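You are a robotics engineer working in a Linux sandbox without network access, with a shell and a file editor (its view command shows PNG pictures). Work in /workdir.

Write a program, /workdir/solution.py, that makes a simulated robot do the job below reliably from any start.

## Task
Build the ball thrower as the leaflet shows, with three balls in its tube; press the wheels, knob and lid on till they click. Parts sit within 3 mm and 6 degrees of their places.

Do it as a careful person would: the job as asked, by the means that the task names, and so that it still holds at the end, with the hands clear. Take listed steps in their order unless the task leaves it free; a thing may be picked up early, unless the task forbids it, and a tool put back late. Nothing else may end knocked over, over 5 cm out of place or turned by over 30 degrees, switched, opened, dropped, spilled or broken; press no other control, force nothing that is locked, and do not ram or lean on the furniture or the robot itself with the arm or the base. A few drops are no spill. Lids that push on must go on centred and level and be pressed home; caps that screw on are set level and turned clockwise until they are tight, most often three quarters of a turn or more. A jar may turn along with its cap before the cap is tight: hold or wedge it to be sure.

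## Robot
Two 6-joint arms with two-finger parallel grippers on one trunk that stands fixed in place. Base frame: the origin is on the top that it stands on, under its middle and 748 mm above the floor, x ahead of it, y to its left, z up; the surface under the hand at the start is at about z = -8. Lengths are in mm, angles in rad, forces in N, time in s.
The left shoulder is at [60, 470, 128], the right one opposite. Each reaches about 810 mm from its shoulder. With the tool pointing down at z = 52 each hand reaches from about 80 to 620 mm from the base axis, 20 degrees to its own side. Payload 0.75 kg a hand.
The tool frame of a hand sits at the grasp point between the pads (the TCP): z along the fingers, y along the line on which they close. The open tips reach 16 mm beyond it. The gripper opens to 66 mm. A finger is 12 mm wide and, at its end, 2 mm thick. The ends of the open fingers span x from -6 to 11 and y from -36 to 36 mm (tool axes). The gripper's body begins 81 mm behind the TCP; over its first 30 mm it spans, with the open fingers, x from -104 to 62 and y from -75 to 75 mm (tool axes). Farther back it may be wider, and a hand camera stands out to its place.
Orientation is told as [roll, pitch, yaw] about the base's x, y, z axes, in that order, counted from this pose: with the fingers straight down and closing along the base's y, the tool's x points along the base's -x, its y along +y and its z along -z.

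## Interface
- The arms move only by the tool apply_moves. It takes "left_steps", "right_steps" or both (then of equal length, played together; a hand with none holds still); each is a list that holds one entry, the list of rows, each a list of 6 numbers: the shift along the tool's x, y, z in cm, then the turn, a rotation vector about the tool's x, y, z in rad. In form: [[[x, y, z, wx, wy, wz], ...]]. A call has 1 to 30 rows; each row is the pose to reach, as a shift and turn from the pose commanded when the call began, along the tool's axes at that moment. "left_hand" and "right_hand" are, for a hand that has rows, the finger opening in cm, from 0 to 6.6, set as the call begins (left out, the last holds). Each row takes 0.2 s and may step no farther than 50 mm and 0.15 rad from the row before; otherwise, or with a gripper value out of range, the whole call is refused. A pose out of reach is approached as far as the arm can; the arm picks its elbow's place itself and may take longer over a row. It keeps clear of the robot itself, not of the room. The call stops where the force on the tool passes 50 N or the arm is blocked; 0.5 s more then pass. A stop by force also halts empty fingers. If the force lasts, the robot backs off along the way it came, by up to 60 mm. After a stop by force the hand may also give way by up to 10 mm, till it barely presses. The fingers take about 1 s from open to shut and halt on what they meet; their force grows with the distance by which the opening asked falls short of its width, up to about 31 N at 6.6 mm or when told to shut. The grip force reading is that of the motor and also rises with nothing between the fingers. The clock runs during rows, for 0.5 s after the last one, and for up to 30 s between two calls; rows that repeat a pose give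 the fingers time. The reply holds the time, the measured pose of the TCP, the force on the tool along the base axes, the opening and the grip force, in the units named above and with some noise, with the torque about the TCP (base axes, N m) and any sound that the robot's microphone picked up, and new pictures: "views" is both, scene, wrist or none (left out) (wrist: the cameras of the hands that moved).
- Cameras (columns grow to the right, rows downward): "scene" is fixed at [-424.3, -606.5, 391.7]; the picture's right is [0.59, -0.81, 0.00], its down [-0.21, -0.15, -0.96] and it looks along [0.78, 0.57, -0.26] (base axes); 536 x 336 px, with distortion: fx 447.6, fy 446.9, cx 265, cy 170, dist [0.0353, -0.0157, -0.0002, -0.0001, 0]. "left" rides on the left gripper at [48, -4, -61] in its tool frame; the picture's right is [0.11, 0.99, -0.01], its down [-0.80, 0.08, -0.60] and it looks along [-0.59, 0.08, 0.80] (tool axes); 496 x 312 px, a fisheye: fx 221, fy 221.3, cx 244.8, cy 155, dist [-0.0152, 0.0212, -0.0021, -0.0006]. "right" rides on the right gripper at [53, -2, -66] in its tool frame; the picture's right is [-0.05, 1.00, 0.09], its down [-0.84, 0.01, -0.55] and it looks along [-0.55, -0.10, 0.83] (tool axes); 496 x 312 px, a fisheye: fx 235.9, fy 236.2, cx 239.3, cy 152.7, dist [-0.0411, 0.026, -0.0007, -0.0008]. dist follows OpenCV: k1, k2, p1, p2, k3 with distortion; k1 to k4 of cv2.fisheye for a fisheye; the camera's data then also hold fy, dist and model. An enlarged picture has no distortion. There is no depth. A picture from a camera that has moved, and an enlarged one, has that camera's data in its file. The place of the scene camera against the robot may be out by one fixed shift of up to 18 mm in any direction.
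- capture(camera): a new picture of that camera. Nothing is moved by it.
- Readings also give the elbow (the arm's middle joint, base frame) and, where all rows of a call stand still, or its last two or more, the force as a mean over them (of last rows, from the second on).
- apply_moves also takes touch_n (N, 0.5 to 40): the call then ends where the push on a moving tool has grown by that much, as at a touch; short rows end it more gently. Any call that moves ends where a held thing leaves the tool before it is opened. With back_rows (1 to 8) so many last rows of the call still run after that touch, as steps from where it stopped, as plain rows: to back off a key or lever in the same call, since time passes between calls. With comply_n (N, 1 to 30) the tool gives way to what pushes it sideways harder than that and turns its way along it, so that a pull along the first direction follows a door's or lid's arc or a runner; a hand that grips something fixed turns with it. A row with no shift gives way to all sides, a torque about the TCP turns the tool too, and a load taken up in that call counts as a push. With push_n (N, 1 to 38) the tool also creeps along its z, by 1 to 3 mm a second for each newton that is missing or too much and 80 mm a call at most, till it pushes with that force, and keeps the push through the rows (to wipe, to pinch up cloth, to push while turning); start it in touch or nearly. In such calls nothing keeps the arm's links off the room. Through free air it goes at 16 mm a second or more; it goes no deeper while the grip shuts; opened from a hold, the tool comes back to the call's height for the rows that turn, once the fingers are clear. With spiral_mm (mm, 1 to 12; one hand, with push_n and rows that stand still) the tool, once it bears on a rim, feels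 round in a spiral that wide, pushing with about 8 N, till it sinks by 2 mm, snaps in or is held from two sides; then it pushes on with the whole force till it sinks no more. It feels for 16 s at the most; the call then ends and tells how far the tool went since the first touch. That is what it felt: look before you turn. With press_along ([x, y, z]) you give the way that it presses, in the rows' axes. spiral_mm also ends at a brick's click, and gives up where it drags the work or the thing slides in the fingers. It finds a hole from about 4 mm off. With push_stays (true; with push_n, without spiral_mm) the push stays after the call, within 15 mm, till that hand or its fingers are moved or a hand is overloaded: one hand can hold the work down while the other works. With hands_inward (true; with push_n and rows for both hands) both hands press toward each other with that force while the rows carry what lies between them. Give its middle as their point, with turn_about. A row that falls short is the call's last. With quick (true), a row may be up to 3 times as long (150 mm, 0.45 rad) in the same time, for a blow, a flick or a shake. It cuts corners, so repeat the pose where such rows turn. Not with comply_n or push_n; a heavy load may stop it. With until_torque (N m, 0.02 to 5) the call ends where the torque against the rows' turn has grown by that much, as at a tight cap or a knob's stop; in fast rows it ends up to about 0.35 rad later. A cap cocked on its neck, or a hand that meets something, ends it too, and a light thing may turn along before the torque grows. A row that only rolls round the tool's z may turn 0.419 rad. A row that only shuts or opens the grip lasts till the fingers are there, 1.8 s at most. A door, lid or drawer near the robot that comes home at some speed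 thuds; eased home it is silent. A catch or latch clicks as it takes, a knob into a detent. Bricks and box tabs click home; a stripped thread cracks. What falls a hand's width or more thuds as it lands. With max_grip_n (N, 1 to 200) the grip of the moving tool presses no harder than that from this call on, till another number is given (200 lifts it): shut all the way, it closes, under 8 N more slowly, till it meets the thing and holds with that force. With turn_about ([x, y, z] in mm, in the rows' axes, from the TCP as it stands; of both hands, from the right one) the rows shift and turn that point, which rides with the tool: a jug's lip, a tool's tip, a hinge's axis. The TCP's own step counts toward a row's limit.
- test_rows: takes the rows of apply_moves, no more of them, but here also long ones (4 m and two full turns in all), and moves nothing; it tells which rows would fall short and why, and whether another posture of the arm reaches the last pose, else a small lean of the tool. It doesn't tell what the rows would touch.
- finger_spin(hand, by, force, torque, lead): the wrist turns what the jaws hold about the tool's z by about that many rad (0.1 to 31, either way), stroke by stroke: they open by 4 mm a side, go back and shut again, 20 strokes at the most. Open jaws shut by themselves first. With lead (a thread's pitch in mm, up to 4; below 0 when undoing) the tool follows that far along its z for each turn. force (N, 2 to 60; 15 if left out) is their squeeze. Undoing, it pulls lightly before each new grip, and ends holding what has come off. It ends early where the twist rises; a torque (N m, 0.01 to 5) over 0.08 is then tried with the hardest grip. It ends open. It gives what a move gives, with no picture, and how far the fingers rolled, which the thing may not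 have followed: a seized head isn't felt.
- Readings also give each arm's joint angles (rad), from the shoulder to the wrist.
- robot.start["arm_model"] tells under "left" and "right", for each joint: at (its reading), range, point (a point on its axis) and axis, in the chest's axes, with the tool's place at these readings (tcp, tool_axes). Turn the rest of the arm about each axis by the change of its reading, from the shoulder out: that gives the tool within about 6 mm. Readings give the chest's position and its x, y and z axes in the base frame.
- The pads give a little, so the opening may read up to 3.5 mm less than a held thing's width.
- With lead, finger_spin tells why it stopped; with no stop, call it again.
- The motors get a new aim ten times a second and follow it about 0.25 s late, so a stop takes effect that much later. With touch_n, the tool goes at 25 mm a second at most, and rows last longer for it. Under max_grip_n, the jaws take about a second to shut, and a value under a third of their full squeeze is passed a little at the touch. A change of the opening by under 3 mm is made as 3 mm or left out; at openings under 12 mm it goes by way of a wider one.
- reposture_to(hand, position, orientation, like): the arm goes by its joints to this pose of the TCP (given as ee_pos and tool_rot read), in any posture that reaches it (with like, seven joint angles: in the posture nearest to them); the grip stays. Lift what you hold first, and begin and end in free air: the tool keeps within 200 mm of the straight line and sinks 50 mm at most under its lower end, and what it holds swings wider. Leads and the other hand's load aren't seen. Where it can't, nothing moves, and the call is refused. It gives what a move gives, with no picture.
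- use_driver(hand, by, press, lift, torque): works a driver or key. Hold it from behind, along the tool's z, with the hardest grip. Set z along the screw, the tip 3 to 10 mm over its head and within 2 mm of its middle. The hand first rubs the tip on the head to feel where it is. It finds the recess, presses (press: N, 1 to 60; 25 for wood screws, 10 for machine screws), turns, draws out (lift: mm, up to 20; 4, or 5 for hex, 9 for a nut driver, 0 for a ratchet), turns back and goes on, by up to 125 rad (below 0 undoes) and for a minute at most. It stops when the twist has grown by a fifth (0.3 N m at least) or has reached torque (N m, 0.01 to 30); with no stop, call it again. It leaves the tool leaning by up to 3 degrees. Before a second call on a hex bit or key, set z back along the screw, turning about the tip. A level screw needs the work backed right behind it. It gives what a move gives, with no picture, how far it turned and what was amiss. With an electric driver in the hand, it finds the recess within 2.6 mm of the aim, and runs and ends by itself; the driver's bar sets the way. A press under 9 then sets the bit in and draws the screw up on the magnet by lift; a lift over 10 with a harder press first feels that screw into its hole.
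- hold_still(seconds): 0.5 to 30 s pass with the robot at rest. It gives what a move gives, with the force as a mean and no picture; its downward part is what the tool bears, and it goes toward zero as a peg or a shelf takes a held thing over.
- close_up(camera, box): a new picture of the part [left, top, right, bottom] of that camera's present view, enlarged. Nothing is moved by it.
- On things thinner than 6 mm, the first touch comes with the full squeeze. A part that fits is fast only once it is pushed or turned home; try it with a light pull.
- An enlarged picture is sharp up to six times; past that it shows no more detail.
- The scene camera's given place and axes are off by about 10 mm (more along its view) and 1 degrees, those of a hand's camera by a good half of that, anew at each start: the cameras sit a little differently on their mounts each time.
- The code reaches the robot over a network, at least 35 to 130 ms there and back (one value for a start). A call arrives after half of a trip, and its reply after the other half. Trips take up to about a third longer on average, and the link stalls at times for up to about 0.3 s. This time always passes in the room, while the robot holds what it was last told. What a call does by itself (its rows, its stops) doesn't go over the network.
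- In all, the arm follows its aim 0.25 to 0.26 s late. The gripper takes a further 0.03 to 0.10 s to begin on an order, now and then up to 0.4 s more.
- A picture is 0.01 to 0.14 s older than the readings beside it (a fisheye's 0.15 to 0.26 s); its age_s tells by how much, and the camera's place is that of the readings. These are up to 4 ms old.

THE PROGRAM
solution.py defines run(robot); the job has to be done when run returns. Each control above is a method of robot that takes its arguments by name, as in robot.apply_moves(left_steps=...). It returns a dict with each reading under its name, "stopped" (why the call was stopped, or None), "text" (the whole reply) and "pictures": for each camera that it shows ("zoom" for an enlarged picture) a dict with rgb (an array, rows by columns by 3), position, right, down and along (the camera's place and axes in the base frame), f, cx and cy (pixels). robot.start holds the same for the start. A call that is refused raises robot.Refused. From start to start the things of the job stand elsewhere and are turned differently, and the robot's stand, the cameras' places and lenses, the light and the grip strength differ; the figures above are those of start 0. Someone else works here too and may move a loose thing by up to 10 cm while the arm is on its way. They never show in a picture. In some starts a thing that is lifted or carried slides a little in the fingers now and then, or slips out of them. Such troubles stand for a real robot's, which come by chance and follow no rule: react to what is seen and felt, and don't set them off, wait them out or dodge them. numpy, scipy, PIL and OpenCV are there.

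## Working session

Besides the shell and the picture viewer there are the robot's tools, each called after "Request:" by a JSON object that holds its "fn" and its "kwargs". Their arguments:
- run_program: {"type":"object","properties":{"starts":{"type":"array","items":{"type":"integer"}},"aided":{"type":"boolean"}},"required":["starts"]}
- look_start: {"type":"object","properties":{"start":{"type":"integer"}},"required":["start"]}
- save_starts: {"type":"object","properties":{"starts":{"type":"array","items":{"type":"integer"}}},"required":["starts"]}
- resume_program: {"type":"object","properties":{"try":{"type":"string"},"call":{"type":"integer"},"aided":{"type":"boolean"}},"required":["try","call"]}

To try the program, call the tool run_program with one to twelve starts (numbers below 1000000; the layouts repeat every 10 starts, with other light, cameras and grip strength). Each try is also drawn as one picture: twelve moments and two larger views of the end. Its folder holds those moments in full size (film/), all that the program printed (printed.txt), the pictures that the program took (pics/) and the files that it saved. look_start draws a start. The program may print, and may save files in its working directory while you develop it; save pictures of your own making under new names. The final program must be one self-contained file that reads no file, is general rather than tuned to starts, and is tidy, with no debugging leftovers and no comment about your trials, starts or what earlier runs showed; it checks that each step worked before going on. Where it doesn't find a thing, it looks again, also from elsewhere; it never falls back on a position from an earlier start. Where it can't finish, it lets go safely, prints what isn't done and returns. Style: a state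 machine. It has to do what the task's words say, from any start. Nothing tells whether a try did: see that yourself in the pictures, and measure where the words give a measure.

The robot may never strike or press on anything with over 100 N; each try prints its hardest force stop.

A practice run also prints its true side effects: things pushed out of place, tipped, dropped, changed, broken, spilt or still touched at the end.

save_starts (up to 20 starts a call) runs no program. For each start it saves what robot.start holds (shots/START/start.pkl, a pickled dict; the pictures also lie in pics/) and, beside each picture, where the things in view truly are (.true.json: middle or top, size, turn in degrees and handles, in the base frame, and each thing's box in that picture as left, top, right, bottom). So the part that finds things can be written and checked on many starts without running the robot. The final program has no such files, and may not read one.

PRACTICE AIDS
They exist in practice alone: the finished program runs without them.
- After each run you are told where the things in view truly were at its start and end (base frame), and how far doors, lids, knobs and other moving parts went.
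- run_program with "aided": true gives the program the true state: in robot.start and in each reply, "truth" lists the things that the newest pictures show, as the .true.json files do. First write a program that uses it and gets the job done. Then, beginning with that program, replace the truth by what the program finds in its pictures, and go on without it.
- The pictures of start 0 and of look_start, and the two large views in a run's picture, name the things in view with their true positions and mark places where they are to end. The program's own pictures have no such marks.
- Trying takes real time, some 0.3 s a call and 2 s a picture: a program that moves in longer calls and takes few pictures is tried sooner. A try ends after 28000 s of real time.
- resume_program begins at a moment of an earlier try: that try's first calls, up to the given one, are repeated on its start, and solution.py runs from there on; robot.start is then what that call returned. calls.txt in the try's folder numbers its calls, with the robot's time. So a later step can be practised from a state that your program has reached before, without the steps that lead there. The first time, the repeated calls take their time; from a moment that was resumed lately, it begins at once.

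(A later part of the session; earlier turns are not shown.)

```bash
cd /workdir && ls && wc -l src/*.py && cat build.sh && ls tmp
```

```text
build.sh
old
pics
runs
shots
solution.py
src
start0
tmp
  270 src/a_geom.py
  177 src/b_vision.py
  149 src/c_kit.py
  157 src/d_kin.py
  145 src/e_arm.py
  260 src/f_find.py
  136 src/g_plan.py
  175 src/h_bench.py
  368 src/i_job.py
 1837 total
#!/bin/sh
# usage: build.sh [tail files]   -> solution.py
cd /workdir && cat src/[a-y]_*.py "$@" > solution.py && python3 -c "import ast;ast.parse(open('solution.py').read())" && wc -l solution.py
B.pkl
B3.pkl
F.pkl
ballw.py
basefit.py
basefit2.py
basefit3.py
cache
cal.pkl
cal10.pkl
cal13.pkl
cal2.py
cal20.pkl
cal21.pkl
cal22.pkl
cal23.pkl
cal25.pkl
cal26.pkl
cal27.pkl
cal28.pkl
cal29.pkl
cal4.pkl
calib.py
dev.py
drops.pkl
drops.py
e1.py
e2.py
e3.py
e4.py
e5.py
ed.py
fingerfit.py
fingerfit2.py
guard.pkl
h1.txt
h2.txt
held1.py
held2.py
held_015_start30.pkl
held_015_start35.pkl
init.pkl
kin.py
label.py
layouts.py
lefts.png
lg.sh
lid1.py
m.png
m1.py
meas.pkl
meas.py
mkresume.py
mont.py
o.png
o1.txt
o2.txt
partfit.py
plib.py
plot.py
press.py
rights.png
scenes.png
seated.py
settle.py
settle2.py
settle3.py
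show.py
sq.sh
steps.py
stiff.py
sum.py
t1.py
t10.py
t2.py
t3.py
t4.py
t5.py
t6.py
t7.py
t8.py
t9.py
t9.txt
t_base.py
t_hint.py
t_leaf.py
t_pal.py
t_parts.py
t_poise.py
t_poise2.py
t_s.py
tail_ball.py
tail_drop.py
tail_exp.py
tail_exp2.py
tail_log.py
tail_poise.py
tail_probe.py
tail_res.py
tail_step.py
tail_survey.py
track.py
```

```bash
cd /workdir && cat src/c_kit.py src/e_arm.py
```

```text
# ---------------------------------------------------------------- the kit, at the scale of a 40 mm ball

DECK = 30.0
LEAFLET_SLOPE = 0.566
PINCH = np.array([1.0, 0.0, 9.0])
TIPS = np.array([2.0, 0.0, 16.0])


def base_solids():
    signs = list(itertools.product((-1, 1), repeat=2))
    plate = Hull([(sx * (128.3 + r * np.cos(a)), sy * (93.2 + r * np.sin(a)), z) for sx, sy in signs
                  for a in (0, np.pi / 4, np.pi / 2) for z, r in ((2.4, 3), (5.5, 6.1), (26.9, 6.1), (DECK, 3))], "blue")
    outlet = Hull([(x, 20.9 * np.cos(a), 83.7 + 20.9 * np.sin(a)) for a in np.arange(20) * np.pi / 10
                   for x in (-58, -56.7)], "black")
    solids = [plate, outlet, box(-88, 0, 62, 62, 25, 108, "blue", 3.1), collar(-88, 0, 25.6, 108, 125, 4.35),
              Lathe([(22.8, 108, "mirror"), (22.8, 108.3, "mirror"), (0, 108.3)], -88, 0),
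              box(-75, 66, 60, 28, 29, 30.3, "brown"),
              Lathe([(6.8, DECK, "steel"), (6.8, 33.5, "steel"), (3, 33.5, "steel"), (3, 44.6, "steel"), (0, 44.6)], -20, -68)]
    solids += fence(10, 0, 121, 35.1, DECK, 38.1, 3.2) + fence(100.7, 0, 35.6, 41, DECK, 38.4, 3.2)
    solids += fence(-90, -70, 49, 28.9, DECK, 39.7, 3.2)
    for side in (-1, 1):
        solids += fence(40, side * 87, 31, 9, DECK, 40.4, 3.2) + [collar(40, side * 47, 17.8, DECK, 47.2, 3.65)]
    return solids


BASE_BULK = [box(0, 0, 269, 198.6, 2, DECK, "blue"), box(-88, 0, 62, 62, DECK, 108, "blue"),
             Lathe([(30, 108, "black"), (30, 125, "black"), (23, 125, "mirror"), (0, 125)], -88, 0)]


def finger_tips(opening):
    """The front part of both fingers in the tool's frame, as exactly as the camera sees it."""
    sections = ((16, (-3.2, 6.86), (0.5, 2.13)), (-30, (-18.68, 16.44), (4.47, 21.04)))
    return [Hull([(x, side * (opening / 2 + y), z) for z, xs, ys in sections for x in xs for y in ys], "finger")
            for side in (-1, 1)]


def finger_covers(opening):
    """Both fingers whole, a little too large: what they hide is never matched."""
    sections = ((17, (-5, 8), (-0.5, 3.5)), (-30, (-21, 18), (3, 22)), (-50, (-28, 24), (4, 24)), (-75, (-25, 25), (5, 23)))
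    return [Hull([(x, side * (opening / 2 + y), z) for z, xs, ys in sections for x in xs for y in ys], "finger")
            for side in (-1, 1)]


@functools.lru_cache(None)
def hand_points(opening):
    """Points over the outside of the hand, in the tool's frame."""
    fingers = [(x, side * (opening / 2 + y), z) for side in (-1, 1)
               for z, xs, ys in ((16, (-4, 7), (0, 3)), (2, (-8, 10), (1, 8)), (-14, (-13, 0, 13), (15,)),
                                 (-30, (-19, 0, 17), (21,)), (-50, (-28, 0, 24), (5, 24)))
               for x in xs for y in ys]
    blocks = (((-22, 22), range(-75, 76, 25), (-72,)), ((42, 64), (-18, 18), (-60,)), ((-110, -85, -60), (-25, 0, 25), (-90,)),
              ((-110, -35, 62), (-35, 35), (-130,)), ((-35, 35), (-75, 75), (-105,)), ((-40, 40), (-40, 40), (-170, -220)))
    return np.array(fingers + [point for block in blocks for point in itertools.product(*block)], float)


def disc(radius, height, bevel, paint, underside=()):
    return Lathe([*underside, (radius, 0, paint), (radius, height - bevel, paint), (radius - bevel, height, paint), (0, height)])


class Kind:
    """A kind of part.

    grips: points to pinch, each with the yaws of the hand that suit it.
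    marks: paints by which it is found, each at a height, of a width and in a ring of a radius.
    rests: for each other face that it can lie on, the way from there up to its middle.
    pivots: further grips for turning it over, each a point, a turn of the hand and a width.
    """

    def __init__(self, name, size, symmetry, solids, grips, marks, rests=(), pivots=(), creases=False):
        self.name, self.size, self.solids, self.pivots = name, np.array(size, float), solids, list(pivots)
        self.grips = [(point, UP * yaw, np.abs(turn(UP * yaw)[:, 1]) @ size) for point, yaws in grips for yaw in yaws]
        self.marks, self.creases, paint = marks, creases, marks[0][0]
        self.rests, self.round = np.array([UP * size[2] / 2, *rests]), symmetry == ROUND
        self.turns = np.array([flat_pose(0, 0, 0, 2 * np.pi * n / symmetry) for n in range(symmetry)])
        self.bulk = [disc(size[0] / 2, size[2], 1, paint) if self.round else box(0, 0, *size[:2], 0, size[2], paint)]

    def poses(self, spot, rest, scale, step):
        """The distinct poses, a step of yaw apart, in which it rests on this face at a spot."""
        tipped = pose(spot + UP * norm(rest) * scale, unit(np.cross(rest + (1e-6, 0, 0), UP)) * np.arccos(unit(rest)[2]))
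        span = 2 * np.pi if norm(rest[:2]) else step if self.round else 2 * np.pi / len(self.turns)
        return [nudged(tipped, np.r_[0, 0, 0, UP * yaw]) @ pose(-self.rests[0] * scale) for yaw in np.arange(0, span, step)]


ROUND = 24
ALONG, ACROSS = (0.0,), (np.pi / 2,)
CHUTE = Kind("chute", (120, 34, 38.5), 2,
             [Hull([(x, y, z) for x in (-60, 60) for y, z in ((0, 0), (side, 0), (side, 38.5), (0, 31.2))], "white")
              for side in (-17, 17)],
             [((x, 0, 22), ALONG) for x in (0, -20, 20)], [("white", 34, 34, 0)], [(60, 0, 0), (0, 17, 0), (0, 0, -19.2)],
             [((20, 0, 19.2), (side * np.pi / 2, 0, 0), 38.5) for side in (-1, 1)], creases=True)
MOTOR = Kind("motor", (35, 35, 60), ROUND,
             [Lathe([(0, 0, "steel"), (17.3, 0, "steel"), (17.3, 20.3, "black"), (17.3, 34.8, "steel"), (17.3, 38.2, "steel"),
                     (15.8, 39.7, "steel"), (7.9, 39.7, "brass"), (7.9, 42.8, "brass"), (3.9, 42.8, "steel"),
                     (3.9, 60, "steel"), (0, 60)])],
             [((0, 0, 31), ALONG)], [("black", 28, 24, 14), ("brass", 42, 14, 0)], [(17.3, 0, 0)], creases=True)
WHEEL = Kind("wheel", (56, 56, 18), ROUND,
             [Lathe([(0, -0.2, "black"), (5.4, -0.2, "white"), (17, -0.2, "green"), (26.1, 0, "green"), (28, 1.9, "green"),
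                     (28, 16.1, "green"), (26.1, 18, "green"), (17, 18.2, "white"), (5.4, 18.2, "black"), (0, 18.2)])],
             [((0, 0, 10.5), ALONG)], [("green", 14, 20, 23)], [(28, 0, 0)])
RAMP = Kind("ramp", (32, 39.5, 54), 1,
            [Hull([(x, y, z) for y in (-19.7, 19.7) for x, z in ((-16, 0), (16, 0), (16, 54.2), (12.2, 54), (-16, 30.8))],
                  "orange")],
            [((2, 0, 25), (0, np.pi)), ((0, 0, 20), (np.pi / 2, -np.pi / 2))], [("orange", 25, 50, 0)],
            [(16, 0, 0), (-16, 0, 0), (0, 19.7, 0), (0, -19.7, 0), (8.3, 0, -10.1)], creases=True)
GUARD = Kind("guard", (30, 182, 87), 2,
             [box(0, 0, 30, 182, 80, 87, "red", 1.2)] + [box(0, y, 30, 8, 0, 81, "red", 1.2) for y in (-87, 87)],
             [((0, y, 78), ACROSS) for y in (0, -25, 25)], [("red", 84, 45, 0)], [(15, 0, 0), (0, 0, -43.5)],
             [((0, y, 34), (0, 0, 0), 8) for y in (-87, 87)])
KNOB = Kind("knob", (28, 28, 20), ROUND, [disc(14, 20, 1.8, "white", [(0, 0, "black"), (3.2, 0, "white")])],
            [((0, 0, 11), ALONG)], [("white", 19, 28, 0)], [(14, 0, 0), (0, 0, -10)])
BATTERY = Kind("battery", (48, 28, 52), 2,
               [box(0, 0, 48, 28, 0, 52, "black", 2),
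                Hull([(sx * x, sy * y, z) for sx in (-1, 1) for sy in (-1, 1) for x, y in ((24.2, 12.2), (22.2, 14.2))
                      for z in (36.5, 43.5)], "yellow")],
               [((0, 0, 34), ALONG + ACROSS), ((-13, 0, 34), ALONG), ((13, 0, 34), ALONG)],
               [("black", 50, 40, 0), ("yellow", 40, 14, 20)], [(24, 0, 0), (0, 14, 0), (0, 0, -26)])
TUBE = Kind("tube", (49, 49, 130), ROUND,
            [Lathe([(24.4, 0, "glass"), (24.4, 21.5, "ring"), (24.4, 26, "glass"), (24.4, 104, "ring"), (24.4, 108.5, "glass"),
                    (24.4, 130)])],
            [((0, 0, 112), ALONG)], [("ring", 106, 5, 24.4), ("ring", 24, 5, 24.4)], [(24.4, 0, 0)])
BALL = Kind("ball", (40, 40, 40), ROUND, [Sphere(20, "yellow")], [((0, 0, 20), ALONG)], [("yellow", 28, 40, 0)])
LID = Kind("lid", (57, 57, 18.3), ROUND, [disc(28.5, 18.3, 1.6, "blue", [(0, 15, "blue"), (24.7, 15, "blue"), (24.7, 0, "blue")])],
           [((0, 0, 10.5), ALONG)], [("blue", 14, 57, 0)], [(28.5, 0, 0), (0, 0, -9.2)])
HOLDER = Kind("holder", (210, 52, 14), 2, [box(0, 0, 198, 50, 0, 8, "wood")], [], [("wood", 8, 60, 0)])

STAND = Body([disc(54, 55, 1, "steel"),
              Hull([(x + lean, y, z) for lean, z in ((0, 0), (-70, 450)) for x in (-60, 28) for y in (-28, 28)], "steel")]
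             + [solid for y in (-470, 470)
                for solid in (box(10, y, 304, 204, -20, 2, "black"), box(15, y, 235, 146, 0, 68, "black"),
                              Lathe([(52, 0, "black"), (52, 150, "black"), (0, 150)], 60, y))], np.eye(4))


class Step:
    """One part to fit: its seat on the base, how far above it is let go, how far above that it first touches."""

    def __init__(self, kind, seat, entry, clicks=False, fall=0.0):
        self.kind, self.seat, self.entry, self.clicks, self.fall = kind, np.array(seat, float), entry, clicks, fall


def leaflet_steps():
    return ([Step(CHUTE, (10, 0, DECK), 8)]
            + [Step(MOTOR, (40, y, DECK), 17) for y in (47, -47)]
            + [Step(WHEEL, (40, y, 73.3), 16.5, clicks=True) for y in (47, -47)]
            + [Step(RAMP, (101.3, 0, DECK), 8.5), Step(GUARD, (40, 0, DECK), 10.5),
               Step(KNOB, (-20, -68, 33.5), 11, clicks=True), Step(BATTERY, (-90, -70, DECK), 10), Step(TUBE, (-88, 0, 108), 17)]
            + [Step(BALL, (-88, 0, z), 6, fall=233 - z) for z in (108, 148, 188)]
            + [Step(LID, (-88, 0, 223), 15, clicks=True)])


# ---------------------------------------------------------------- moving a soft arm

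SLACK = np.array([2.8, 10.5, 5.5, 1.0, 1.5, 2.0]) / 1000
SPRING = np.array([67.0, 330.0, 240.0, 65.0, 110.0, 10.0]) * 1000
SAG = np.array([0, -0.01, 0, 0, 0, 0])
WIDE = 66.0


class Trouble(Exception):
    """A step did not work."""


class Arm:
    """Drives one arm by true poses. A joint rests short of its aim by its slack, plus a bias that is learnt on the way."""

    def __init__(self, robot, hand):
        self.robot, self.hand, self.chain = robot, hand, Chain(robot.start, hand)
        self.side, self.clicks, self.shunned, self.idle_load = np.sign(self.chain.shoulder[1]), 0, [], 1.5
        self.note(robot.start)
        self.restart()

    def note(self, reply):
        self.reply = reply
        self.read = self.chain.angles(read_pose(reply, self.hand))
        self.opening, self.load = reply[self.hand + "_grip_width"], reply[self.hand + "_force"][2]
        heard = "".join(line for line in reply.get("text", "").splitlines() if line.startswith("heard"))
        self.clicks += "snap" in heard or "click" in heard

    def restart(self):
        self.target, self.aim, self.bias, self.way = self.read, self.read, SAG.copy(), np.zeros(6)

    @property
    def angles(self):
        return self.read + self.chain.offsets

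    @property
    def tool(self):
        return self.chain.tool(self.angles)

    def touches(self, force=3.5):
        return self.load > self.idle_load + force

    def rows(self, aims):
        steps = [inverse(self.chain.tool(self.aim)) @ self.chain.tool(aim) for aim in aims]
        return {self.hand + "_steps": [[np.r_[step[:3, 3] / 10, turn_vector(step[:3, :3])].tolist() for step in steps]]}

    def play(self, aims, **options):
        path = [self.aim]
        for aim in aims:
            step = gap(self.chain.tool(aim), self.chain.tool(path[-1]))
            path += list(np.linspace(path[-1], aim, int(max(norm(step[:3]) / 42, norm(step[3:]) / 0.12)) + 2)[1:])
        for first in range(1, len(path), 20):
            batch = path[first:first + 20]
            self.note(self.robot.apply_moves(**self.rows(batch), **options))
            self.aim = batch[-1]
            if self.reply["stopped"] or "out of reach" in self.reply["text"] or np.abs(self.aim - self.read).max() > 0.2:
                self.restart()
                raise Trouble(f"the {self.hand} arm stopped: {self.reply['stopped'] or 'out of reach'}")

    def crowding(self, tool, opening):
        """The cost of a pose so near the arm's own foot that the robot may refuse it."""
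        if STAND.distance(apply(tool, hand_points(opening))).min() > 55:
            return 0
        if abs(self.opening - opening) > 3:
            self.grip(opening)
        for margin, cost in ((14, 0), (9, 3), (4, 12)):
            nearer = shifted(tool, margin * unit((self.chain.shoulder - tool[:3, 3]) * (1, 1, 0)))
            aims = [self.chain.readings(raised(nearer, height)) + SAG for height in (110, -6)]
            text = self.robot.test_rows(**self.rows(aims))["text"]
            if "body" not in text and "no clear posture" not in text:
                return cost
        return np.inf

    def glide(self, targets, **options):
        """Passes through these joint readings and rests at the last."""
        aims = []
        for target in targets:
            self.way = np.where(np.abs(target - self.target) > 0.0012, np.sign(target - self.target), self.way)
            self.target = target
            aims.append(target + self.bias + self.way * SLACK)
        self.play(aims + aims[-1:], **options)

    def move(self, *goals, stride=30.0, **options):
        """Goes through free air on straight lines."""
        starts, self.target = (self.tool,) + goals, self.read
        self.glide(np.vstack([self.chain.line(start, goal, stride) for start, goal in zip(starts, goals)]), **options)
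        if self.load < 12:
            self.bias, self.idle_load = self.bias + self.target - self.read, max(self.load, 1.5)

    def grip(self, opening, rows=4):
        self.play([self.aim] * rows, **{self.hand + "_hand": min(opening, WIDE) / 10})

    def pinch(self, width):
        """Closes a little farther at each try, till the fingers just hold a thing that a firm grip would dent."""
        for opening in np.arange(width - 0.5, width - 7, -0.4):
            self.grip(width + 4, 2)
            with contextlib.suppress(Trouble):
                self.grip(opening, 1)
            if np.mean([self.robot.hold_still(seconds=0.5)[self.hand + "_grasp_force"] for _ in range(5)]) > 0.7:
                return

    def look(self):
        self.play([self.aim])
        return Shot(self.robot.capture(camera=self.hand)["pictures"][self.hand], self.chain, self.read, self.opening)

    def miss(self, goal, point):
        """How far a point that rides with the tool lies from its place at the goal: x, y, z and yaw."""
        return np.r_[apply(self.tool, point) - apply(goal, point), gap(self.tool, goal)[5]]

    def trim(self, point, miss):
        """Lets the wrist make up for this sideways miss of the point."""
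        slopes = self.chain.jacobian(self.angles, apply(self.tool, point))[[0, 1, 5], 3:]
        self.bias[3:] -= np.clip(np.linalg.solve(slopes, miss[[0, 1, 3]]), -0.01, 0.01)

    def sink(self, goal, *heights):
        self.glide([self.chain.readings(raised(goal, height)) for height in heights])

    def hover(self, goal, point, height):
        """Comes down to this height over the goal, so that every joint has taken up its slack for the way on."""
        self.move(raised(goal, height + 8), stride=12)
        for attempt in range(7):
            self.sink(goal, height + 8, height + 8, height + 4, height)
            miss = self.miss(goal, point)
            if self.touches() or (norm(miss[:2]) < 0.8 + 0.1 * attempt and abs(miss[2]) < 2):
                return
            self.bias = self.bias + 0.6 * (self.target - self.read)

    def lower(self, goal, point, entry, floor, force=3.5):
        """Feels its way down to the floor, most gently near the entry; gives the point's height over the goal."""
        height = entry + 3
        while True:
            height = max(height - (2.5 if height > entry - 4 else 5), min(floor, height - 2))
            self.sink(goal, height)
            above = self.miss(goal, point)[2]
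            if above < floor + 2 or above - height > (2.5 if self.touches(force) else 24):
                return above

    def push(self, goal, point, force):
        """Aims at the goal as if a load of this force bore up on the point."""
        angles = self.chain.angles(goal)
        self.target = angles - self.chain.offsets
        aim = self.target + self.bias + self.way * SLACK - force * self.chain.jacobian(angles, apply(goal, point))[2] / SPRING
        self.play([(self.aim + aim) / 2, aim, aim])
```

```bash
cd /workdir && cat src/f_find.py src/g_plan.py
```

```text
# ---------------------------------------------------------------- finding things anywhere on the table

CELL = 4.0
GRID = np.stack(np.meshgrid(np.arange(-20, 680, CELL), np.arange(-620, 620, CELL), [0.0], indexing="ij"), -1)[:, :, 0]


def around(reach, step, heights=(0.0,)):
    line = np.arange(-(reach // step), reach // step + 1) * step
    return np.array([(x, y, z) for x in line for y in line for z in heights if np.hypot(x, y) <= reach + step / 2])


def best(scored, count):
    return [item for _, item in sorted(scored, key=lambda pair: -pair[0])[:count]]


def contrast(views, body, others, shifts, width, density=5.0):
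    """For each shift of the body, the share of its outline across which the pictures change colour as they should."""
    total, count = np.zeros(len(shifts)), 8
    for view in views:
        outline = Outline(view, body, others, density)
        if not len(outline.local):
            continue
        points = body.world(outline.local)
        pixels = view.project(points)
        pixels = pixels + np.tensordot(shifts, view.project(points + np.eye(3)[:, None]) - pixels, 1)
        aside = outline.across * max(1.3, width * view.focal[0] / norm(view.eye - body.frame[:3, 3]))
        step = sample(view.tones, pixels + aside) - sample(view.tones, pixels - aside)
        expected = TONES[outline.paint[0]] - TONES[outline.paint[1]]
        along = (step * unit(expected)).sum(-1)
        match = np.clip(along / (0.7 * norm(expected) + 1e-6), 0, 1) * (along / (norm(step) + 1e-6)) ** 2
        total += np.where(outline.either, 0.6 * np.minimum(norm(step) / 0.2, 1), match).sum(1)
        count += len(points)
    return total / count


def depth_image(view, others):
    coarse = np.stack(np.meshgrid(*(np.arange(3, size, 6) for size in view.size)), -1)
    depth = cast([*others, *view.fingers], view.eye, view.rays(coarse.reshape(-1, 2)))[0].reshape(coarse.shape[:2])
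    depth = cv2.erode((depth * view.shows(coarse, 0)).astype(np.float32), np.ones((3, 3)))
    return cv2.resize(depth, tuple(view.size), interpolation=cv2.INTER_NEAREST)


def hints(views, marks, table, scale, others=()):
    """Map over the table of how well the views agree on the marks: paint at a height, of a width, in a ring or patch."""
    chart, depths = 1.0, [depth_image(view, others) for view in views]
    for paint, height, width, radius in marks:
        total, weight, points = 0.0, 0.1, GRID + UP * (table + height * scale)
        for view, depth in zip(views, depths):
            window = np.ones((2 * int(0.6 * width * view.focal[0] / max(view.eye[2] - points[0, 0, 2], 90)) + 3,) * 2)
            likeness = cv2.morphologyEx(view.likeness(PAINT[paint]), cv2.MORPH_TOPHAT, window)
            pixels, away = view.project(points), norm(points - view.eye)
            worth = view.shows(pixels) * (sample(depth, pixels) > away) * (300 / np.maximum(away, 200)) ** 3
            total, weight = total + worth * sample(likeness, pixels), weight + worth
        span = np.arange(-int((radius + 2 * width) / CELL), int((radius + 2 * width) / CELL) + 1) * CELL
        off = (np.hypot(span, span[:, None]) - radius * scale) / width
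        core, rim = np.exp(-(off / 0.45) ** 2), np.exp(-off ** 2)
        chart = chart * np.maximum(cv2.filter2D(total / weight, -1, core / core.sum() - 0.8 * rim / rim.sum()), 0)
    return chart


def peaks(chart, apart, count):
    chart = chart.copy()
    for _ in range(count):
        spot = GRID[np.unravel_index(chart.argmax(), chart.shape)]
        chart[norm(GRID - spot) < apart] = -1
        yield spot


def sight_base(view, base, reach, turns, others=()):
    """Searches one view for the base near its supposed pose; gives the best body and its fit."""
    shifts, guesses = around(reach, 6, (-20, 0, 20) if reach > 20 else (0,)), []
    for angle in turns:
        rough = Body(BASE_BULK, base.frame @ flat_pose(0, 0, 0, angle), base.scale)
        scores = contrast([view], rough, others, shifts, 7, density=8)
        guesses.append((scores.max(), shifted(rough.frame, shifts[scores.argmax()])))
    found = []
    for frame in best(guesses, 1 + len(turns) // 8):
        body = Body(base.solids, frame, base.scale)
        found.append((body, Fit([view], body, stiffness(30, 0.08), others, (12, 8, 5, 3, 2))))
    return max(found, key=lambda pair: pair[1].share * min(pair[1].count, 150))


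def find_leaflet(views, base, others):
    """The leaning sheet behind the base, as the plane on which the views agree about its print."""
    prints = []
    for view in views:
        level = np.log(view.smooth[..., 0] + 14)
        detail = np.clip(cv2.GaussianBlur(level, (0, 0), 2) - cv2.GaussianBlur(level, (0, 0), 6), -0.15, 0.15)
        prints.append(detail * (depth_image(view, [base, *others]) > 1000))
    across, height = np.meshgrid(np.arange(-380, 381, 10.0), np.arange(30, 200, 14.0))
    sheet = np.stack([height * LEAFLET_SLOPE, across, height], -1)

    def sharpness(frame):
        pixels = [view.project(apply(frame, sheet)) for view in views]
        seen = np.array([sample(image, at) * view.shows(at) for view, image, at in zip(views, prints, pixels)])
        return (seen.sum(0) ** 2 - (seen ** 2).sum(0)).sum(0)

    frame = max((flat_pose(*base.frame[:3, 3] + (x, 0, 0), yaw) for x in range(90, 320, 12) for yaw in np.arange(-8, 9) * 0.06),
                key=lambda frame: sharpness(frame).sum())
    middle = across[0, np.convolve(np.sqrt(np.maximum(sharpness(frame), 0)), np.ones(int(36 * base.scale)), "same").argmax()]
    ends = middle + np.array([-230, 230]) * base.scale
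    section = ((-8, 0), (190, 0), (285 * LEAFLET_SLOPE - 8, 285), (190, 285))
    return Body([Hull([(x, y, z) for y in ends for x, z in section], "white")], frame)


class Thing(Body):
    """A part of the kit; it is propped where it lies on something uneven."""

    def __init__(self, kind, frame, scale, propped=False):
        super().__init__(kind.solids, frame, scale, kind.creases)
        self.kind, self.propped = kind, propped

    def at(self, frame):
        return Thing(self.kind, frame, self.scale, self.propped)

    def prior(self, aside, yaw, sink=1.5, tilt=0.004):
        """How freely a fit may move it where it lies; turns that change nothing are ruled out."""
        idle = 0.001 if self.kind is BALL else (FAR, FAR, 0.001 if self.kind.round else FAR)
        return (stiffness((aside, aside, sink), (tilt, tilt, yaw), lever=self.middle - self.frame[:3, 3])
                + stiffness(FAR, idle, self.frame))

    @property
    def fallen(self):
        return self.kind is not BALL and (self.propped or tilt_of(self.frame) > 0.4)

    @property
    def floor(self):
        """The height of the face that it lies on."""
        return self.middle[2] - self.scale * norm(max(self.kind.rests, key=lambda rest: unit(rest) @ self.frame[2, :3]))

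    @property
    def heights(self):
        return apply(self.frame, self.skin)[:, 2]

    @property
    def bulk(self):
        return Body(self.kind.bulk, self.frame, self.scale)

    @property
    def middle(self):
        return self.world(UP * self.kind.size[2] / 2)

    @property
    def skin(self):
        """Points over its bulk, in its own frame."""
        length, width, height = self.kind.size
        if self.kind.round:
            rim = [apply(frame, (length / 2, 0, 0))[:2] for frame in self.kind.turns[::3]]
        else:
            rim = itertools.product(*(np.linspace(-side / 2, side / 2, int(side / 25) + 2) for side in (length, width)))
        return np.array([(x, y, z) for x, y in rim for z in (0, height)]) * self.scale


def visible(view, points, others):
    clear = cast([*others, *view.fingers], view.eye, unit(points - view.eye))[0] > norm(points - view.eye)
    return (clear & view.shows(view.project(points))).mean()


def worth(view, points, others):
    return visible(view, points, others) / norm(points.mean(0) - view.eye)


def best_views(views, points, others, count):
    """The views of one hand that show most of the points from nearest by."""
    ranked = sorted(views, key=lambda view: -worth(view, points, others))
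    return [view for view in ranked if view.chain is ranked[0].chain][:count]


def drawing(bodies, eye, rays):
    """The tone that each ray should see, whether that can be relied on, and the body that it meets."""
    _, paint, normal, owner = cast(bodies, eye, rays)
    plain = (paint != PAINT["finger"]) & ((paint != PAINT["steel"]) | (normal[:, 2] < 0.5))
    upward = np.maximum(normal[:, 2:], 0)
    return tone(PALETTE[paint] * (0.68 + 0.32 * upward) + 12 * upward * (paint == PAINT["black"])[:, None]), plain, owner


def agreement(views, thing, others):
    """Correlation between what the thing would add to the views and what they show beyond the other things."""
    pairs = [np.zeros((0, 2, 3))]
    for view in views:
        half = 0.65 * norm(thing.kind.size) * view.focal[0] / norm(view.eye - thing.middle)
        line = np.arange(-half, half, max(1, half / 45))
        pixels = np.stack(np.meshgrid(line, line), -1) + view.project(thing.middle)
        own = cast([thing], view.eye, view.rays(pixels.reshape(-1, 2)))[3].reshape(len(line), -1) == 0
        pixels = pixels[(cv2.dilate(own.astype(np.uint8), np.ones((7, 7))) > 0) & view.shows(pixels)]
        if len(pixels) < 20:
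            continue
        drawn, plain, owner = drawing([thing, *others, *view.fingers], view.eye, view.rays(pixels))
        backdrop = drawing(others, view.eye, view.rays(pixels))[0]
        if (plain & (owner == 0)).any():
            both = np.stack([drawn - backdrop, sample(view.tones, pixels) - backdrop], 1)[plain]
            pairs.append(both - both.mean(0))
    drawn, seen = np.vstack(pairs).transpose(1, 0, 2)
    return (drawn * seen).sum() / np.sqrt(((drawn ** 2).sum() + 0.2) * ((seen ** 2).sum() + 0.1 * (drawn ** 2).sum() + 0.2))


def match(views, thing, frames, others, reach):
    """The best fit of a thing near any of the poses, and how well it agrees with the views."""
    step = 2 if len(frames) == 1 else 4
    shifts, guesses = around(reach, step), []
    for frame in frames:
        scores = contrast(views, thing.at(frame), others, shifts, 0.8 * step)
        guesses.append((scores.max(), thing.at(shifted(frame, shifts[scores.argmax()]))))
    guesses = best(guesses, 4)
    for guess in guesses:
        if thing.propped and len(views) > 1:
            Fit(views, guess, guess.prior(20, 0.3, 10, 0.25), others, (14, 10, 7, 5, 3, 2), 3)
        else:
            Fit(views, guess, guess.prior(20, 0.3), others, (5, 3, 2), 3)
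    return max(((agreement(views, guess, others), guess) for guess in guesses), key=lambda pair: pair[0])


def find_swing(shot, thing, tool, others):
    """The best fit of a held thing that may have swung about the line between the pads."""
    shifts, guesses, pinch = np.outer(np.arange(-12, 7, 2), UP), [], apply(tool, PINCH)
    for angle in np.arange(-13, 14) * 0.06:
        frame = tool @ pose(PINCH, (0, angle, 0)) @ pose(-PINCH) @ inverse(tool) @ thing.frame
        scores = contrast([shot], thing.at(frame), others, shifts, 2, density=8)
        guesses.append((scores.max(), shifted(frame, shifts[scores.argmax()])))
    fits = [Fit([shot], thing.at(frame), stiffness((0.4, 0.3, 4), (0.002, 0.15, 0.002), tool, pinch - frame[:3, 3]),
                others, (10, 6, 4, 2)) for frame in best(guesses, 3)]
    return max(fits, key=lambda fit: fit.share)


def match_at(views, thing, spot, rest, others, reach):
    size = thing.kind.size
    near = best_views(views, spot + around(size[:2].max() / 2, 10, (0, 2 * norm(rest))), others, 4)
    return match(near, thing, thing.kind.poses(spot, rest, thing.scale, 12 / size.max()), others, reach)


def candidates(views, kind, table, scale, others, count):
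    """Fits of a part that stands upright on the table, or of a ball on its holder."""
    chart = hints(views, kind.marks, table, scale, others)
    for other in others:
        chart[other.distance(GRID + UP * (table + 15)) < 5] = 0
    for spot in peaks(chart, max(36, kind.size[:2].mean() * 0.7), count):
        spot = spot + UP * (table + (10 * scale if kind is BALL else 0))
        yield match_at(views, Thing(kind, None, scale), spot, kind.rests[0], others, 12 + np.ptp(kind.size[:2]) / 2)


def strays(views, kind, base, others, count):
    """Fits of a part that has fallen on any face, on the table or on the base."""
    table, scale = base.frame[2, 3], base.scale
    over_base = base.distance(GRID + UP * (table + 15)) < 5
    for propped, floor in ((False, table), (True, table + (DECK + 4) * scale)):
        chart = hints(views, [(kind.marks[0][0], 0.7 * kind.size.min(), 30, 0)], floor, scale, others) * (over_base == propped)
        for spot, rest in itertools.product(peaks(chart, 20 + kind.size.max() / 2, count - propped), kind.rests):
            yield match_at(views, Thing(kind, None, scale, propped), spot + UP * floor, rest, others, kind.size.max() / 2)


def identify(views, suspect, others):
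    """How a part lies, by pictures from near by, and how sure that is."""
    kind, scale = suspect.kind, suspect.scale
    found = [match(views, suspect, [suspect.frame], others, 8)]
    for rest in kind.rests:
        floor = suspect.middle[2] - norm(rest) * scale if suspect.propped else suspect.floor
        found.append(match(views, suspect, kind.poses(np.r_[suspect.middle[:2], floor], rest, scale, 12 / kind.size.max()), others, 16))
    return max(found, key=lambda pair: pair[0])


# ---------------------------------------------------------------- choosing grips and routes

LEANS = np.array([0, 0.12, 0.24, 0.36, 0.48, 0.62, -0.12, -0.24, -0.36, -0.48, -0.62])
ALL_ROUND = np.arange(64) * np.pi / 32
HOPELESS = 50.0


def carried(frames, points):
    return points @ np.swapaxes(frames[..., :3, :3], -1, -2) + frames[..., None, :3, 3]


def clearance(points, obstacles):
    return np.min([obstacle.distance(points).min(-1) for obstacle in obstacles], axis=0)


class Hold:
    """A way to hold a part: the tool's pose in the part's frame, and the part's width between the fingers."""

    def __init__(self, frame, width, cost=0.0):
        self.frame, self.width, self.cost, self.opening = frame, width, cost, np.clip(width + 16, 36, WIDE)


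@functools.lru_cache(None)
def holds_for(kind, scale, fallen):
    """Holds from above; for a part that has fallen, from all round."""
    holds = [Hold(pose(np.multiply(point, scale), vector) @ tool_pose((0, 0, 0), 0, lean) @ pose(-PINCH), width * scale,
                  norm(point[:2]) / (8 + kind.size.max() / 8) + width / 100)
             for point, vector, width in kind.grips + (kind.pivots if fallen else []) for lean in (ALL_ROUND if fallen else LEANS)]
    part = Thing(kind, np.eye(4), scale)
    return [hold for hold in holds if clearance(apply(hold.frame, hand_points(hold.width + 16)), [part]) > 5]


def reach_costs(arm, holds, frames, obstacles, table):
    """For each hold and each pose of a part, how awkward it is to reach and how near the hand comes to other things."""
    tools = frames[None] @ np.array([hold.frame for hold in holds])[:, None]
    leeway = np.minimum(arm.chain.leeway(tools), arm.chain.leeway(pose(UP * 40) @ tools))
    costs = 5 * np.maximum(0.45 - leeway, 0) + 6 * (1 + tools[..., 2, 2]) + 20 * tools[..., 2, 1] ** 2
    for tool in arm.shunned:
        costs += 8 * np.exp(-(((tools - tool) * (2, 2, 2, 0.03)) ** 2).sum((-1, -2)))
    fit = (leeway > 0.1) & (tools[..., 2, 2] < 0.1)
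    if fit.any():
        hands = np.array([hand_points(hold.opening) for hold in holds])[fit.nonzero()[0]]
        points = carried(tools[fit], hands)
        room = np.minimum(clearance(points, obstacles), points[:, hands[0, :, 2] < -20, 2].min(1) - table - 3)
        costs[fit] += np.interp(room, (-30, -2, 1, 4, 10, 25), (500, HOPELESS, 12, 3, 0.5, 0))
        costs[fit] += 0.05 * np.abs(arm.chain.angles(tools[fit])[:, 5])
    return np.where(fit, costs, np.inf)


class Access:
    """The cost, for each arm, hold and like-looking turn, of having a thing in hand at one pose."""

    def __init__(self, arms, thing, frame, obstacles, table, extra=0):
        self.arms, self.thing, self.frames = arms, thing, frame @ thing.kind.turns
        self.holds, self.confirmed = holds_for(thing.kind, thing.scale, thing.fallen), set()
        self.costs = extra + np.array([reach_costs(arm, self.holds, self.frames, obstacles, table) for arm in arms])

    def frame(self, choice):
        return self.frames[self.costs[choice].argmin()]

    def confirm(self, choice):
        """Asks the robot about the best pose for this arm and hold; tells whether its cost stands."""
        index, hold = (*choice, self.costs[choice].argmin()), self.holds[choice[1]]
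        extra = 0 if index in self.confirmed else self.arms[choice[0]].crowding(self.frame(choice) @ hold.frame, hold.opening)
        self.costs[index] += extra
        self.confirmed.add(index)
        return extra == 0


class Leg:
    """One arm taking a thing from one pose to another."""

    def __init__(self, start, goal):
        self.start, self.goal, self.choice = start, goal, None

    def cost(self):
        costs = self.start.costs.min(2) + self.goal.costs.min(2) + [hold.cost for hold in self.start.holds]
        self.choice = np.unravel_index(costs.argmin(), costs.shape)
        return costs.min()

    def confirm(self):
        return self.start.confirm(self.choice) and self.goal.confirm(self.choice)


def cheapest(plans):
    """The best of these lists of legs, and its cost."""
    while True:
        cost, legs = min(((sum(leg.cost() + 4 for leg in legs) - 4, legs) for legs in plans),
                         key=lambda pair: pair[0], default=(np.inf, []))
        if cost > HOPELESS or all(leg.confirm() for leg in legs):
            return cost, legs


def free_places(thing, rest, table, shoulders, obstacles):
    """Poses on the table with room for the thing to rest on this face, as near to all of these shoulders as may be."""
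    spots = GRID + UP * (table + 5)
    room = np.min([obstacle.distance(spots) for obstacle in obstacles], axis=0) - thing.kind.size[:2].min() / 2
    reach = np.max([norm(spots - shoulder) for shoulder in shoulders], axis=0).clip(350)
    chart = 1000 + 5 * np.minimum(room, 70 if thing.fallen else 40) - reach
    chart *= (room > 10) & (np.abs(GRID[..., 0] - 290) < 210) & (np.abs(GRID[..., 1]) < 300)
    for spot in peaks(chart, 60, 6):
        for frame in thing.kind.poses(spot + UP * table, rest, thing.scale, 0.524):
            if clearance(apply(frame, thing.skin), obstacles) > 10:
                yield frame


def route(arm, goal, points, obstacles, table):
    """Up, across and down, no higher than the things in the way demand."""
    start, routes, chain = arm.tool, [], arm.chain
    for height in max(start[2, 3], goal[2, 3]) + np.arange(0, 260, 20):
        corners = [chain.within_reach(raised(end, height - end[2, 3])) for end in (start, goal)]
        tools = np.array([chain.tool(read + chain.offsets) for read in chain.line(*corners, 15)])
        swept = carried(tools, points)
        routes.append((min(clearance(swept, obstacles).min(), swept[..., 2].min() - table + 10), corners))
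        if routes[-1][0] > 25 or height > 380:
            break
    return max(routes, key=lambda pair: pair[0])[1] + [goal]


class SocketSearch:
    """Where a socket may truly lie (x, y, yaw), given the places at which the part has come down on its rim."""

    def __init__(self, kind, tool):
        lever = 0.0 if kind.round else kind.size[:2].max() / 2
        spread = np.random.default_rng(0).standard_t(4, (700, 3)).clip(-5, 5) * (1.0, 0.7, 0.004)
        self.guesses = spread @ turn(UP * yaw_of(tool @ pose(vector=(0, np.pi, 0)))).T * (1, 1, not kind.round)
        self.metric, self.odds = np.array([1, 1, lever]), np.ones(len(spread))
        self.nearness = np.exp(-(norm((self.guesses[:, None] - self.guesses) * self.metric) / 1.1) ** 2)

    def best(self):
        return self.guesses[(self.nearness @ self.odds).argmax()]

    def rule_out(self, place):
        self.odds *= 1 - 0.85 * np.exp(-(norm((self.guesses - place) * self.metric) / 0.9) ** 4)
```

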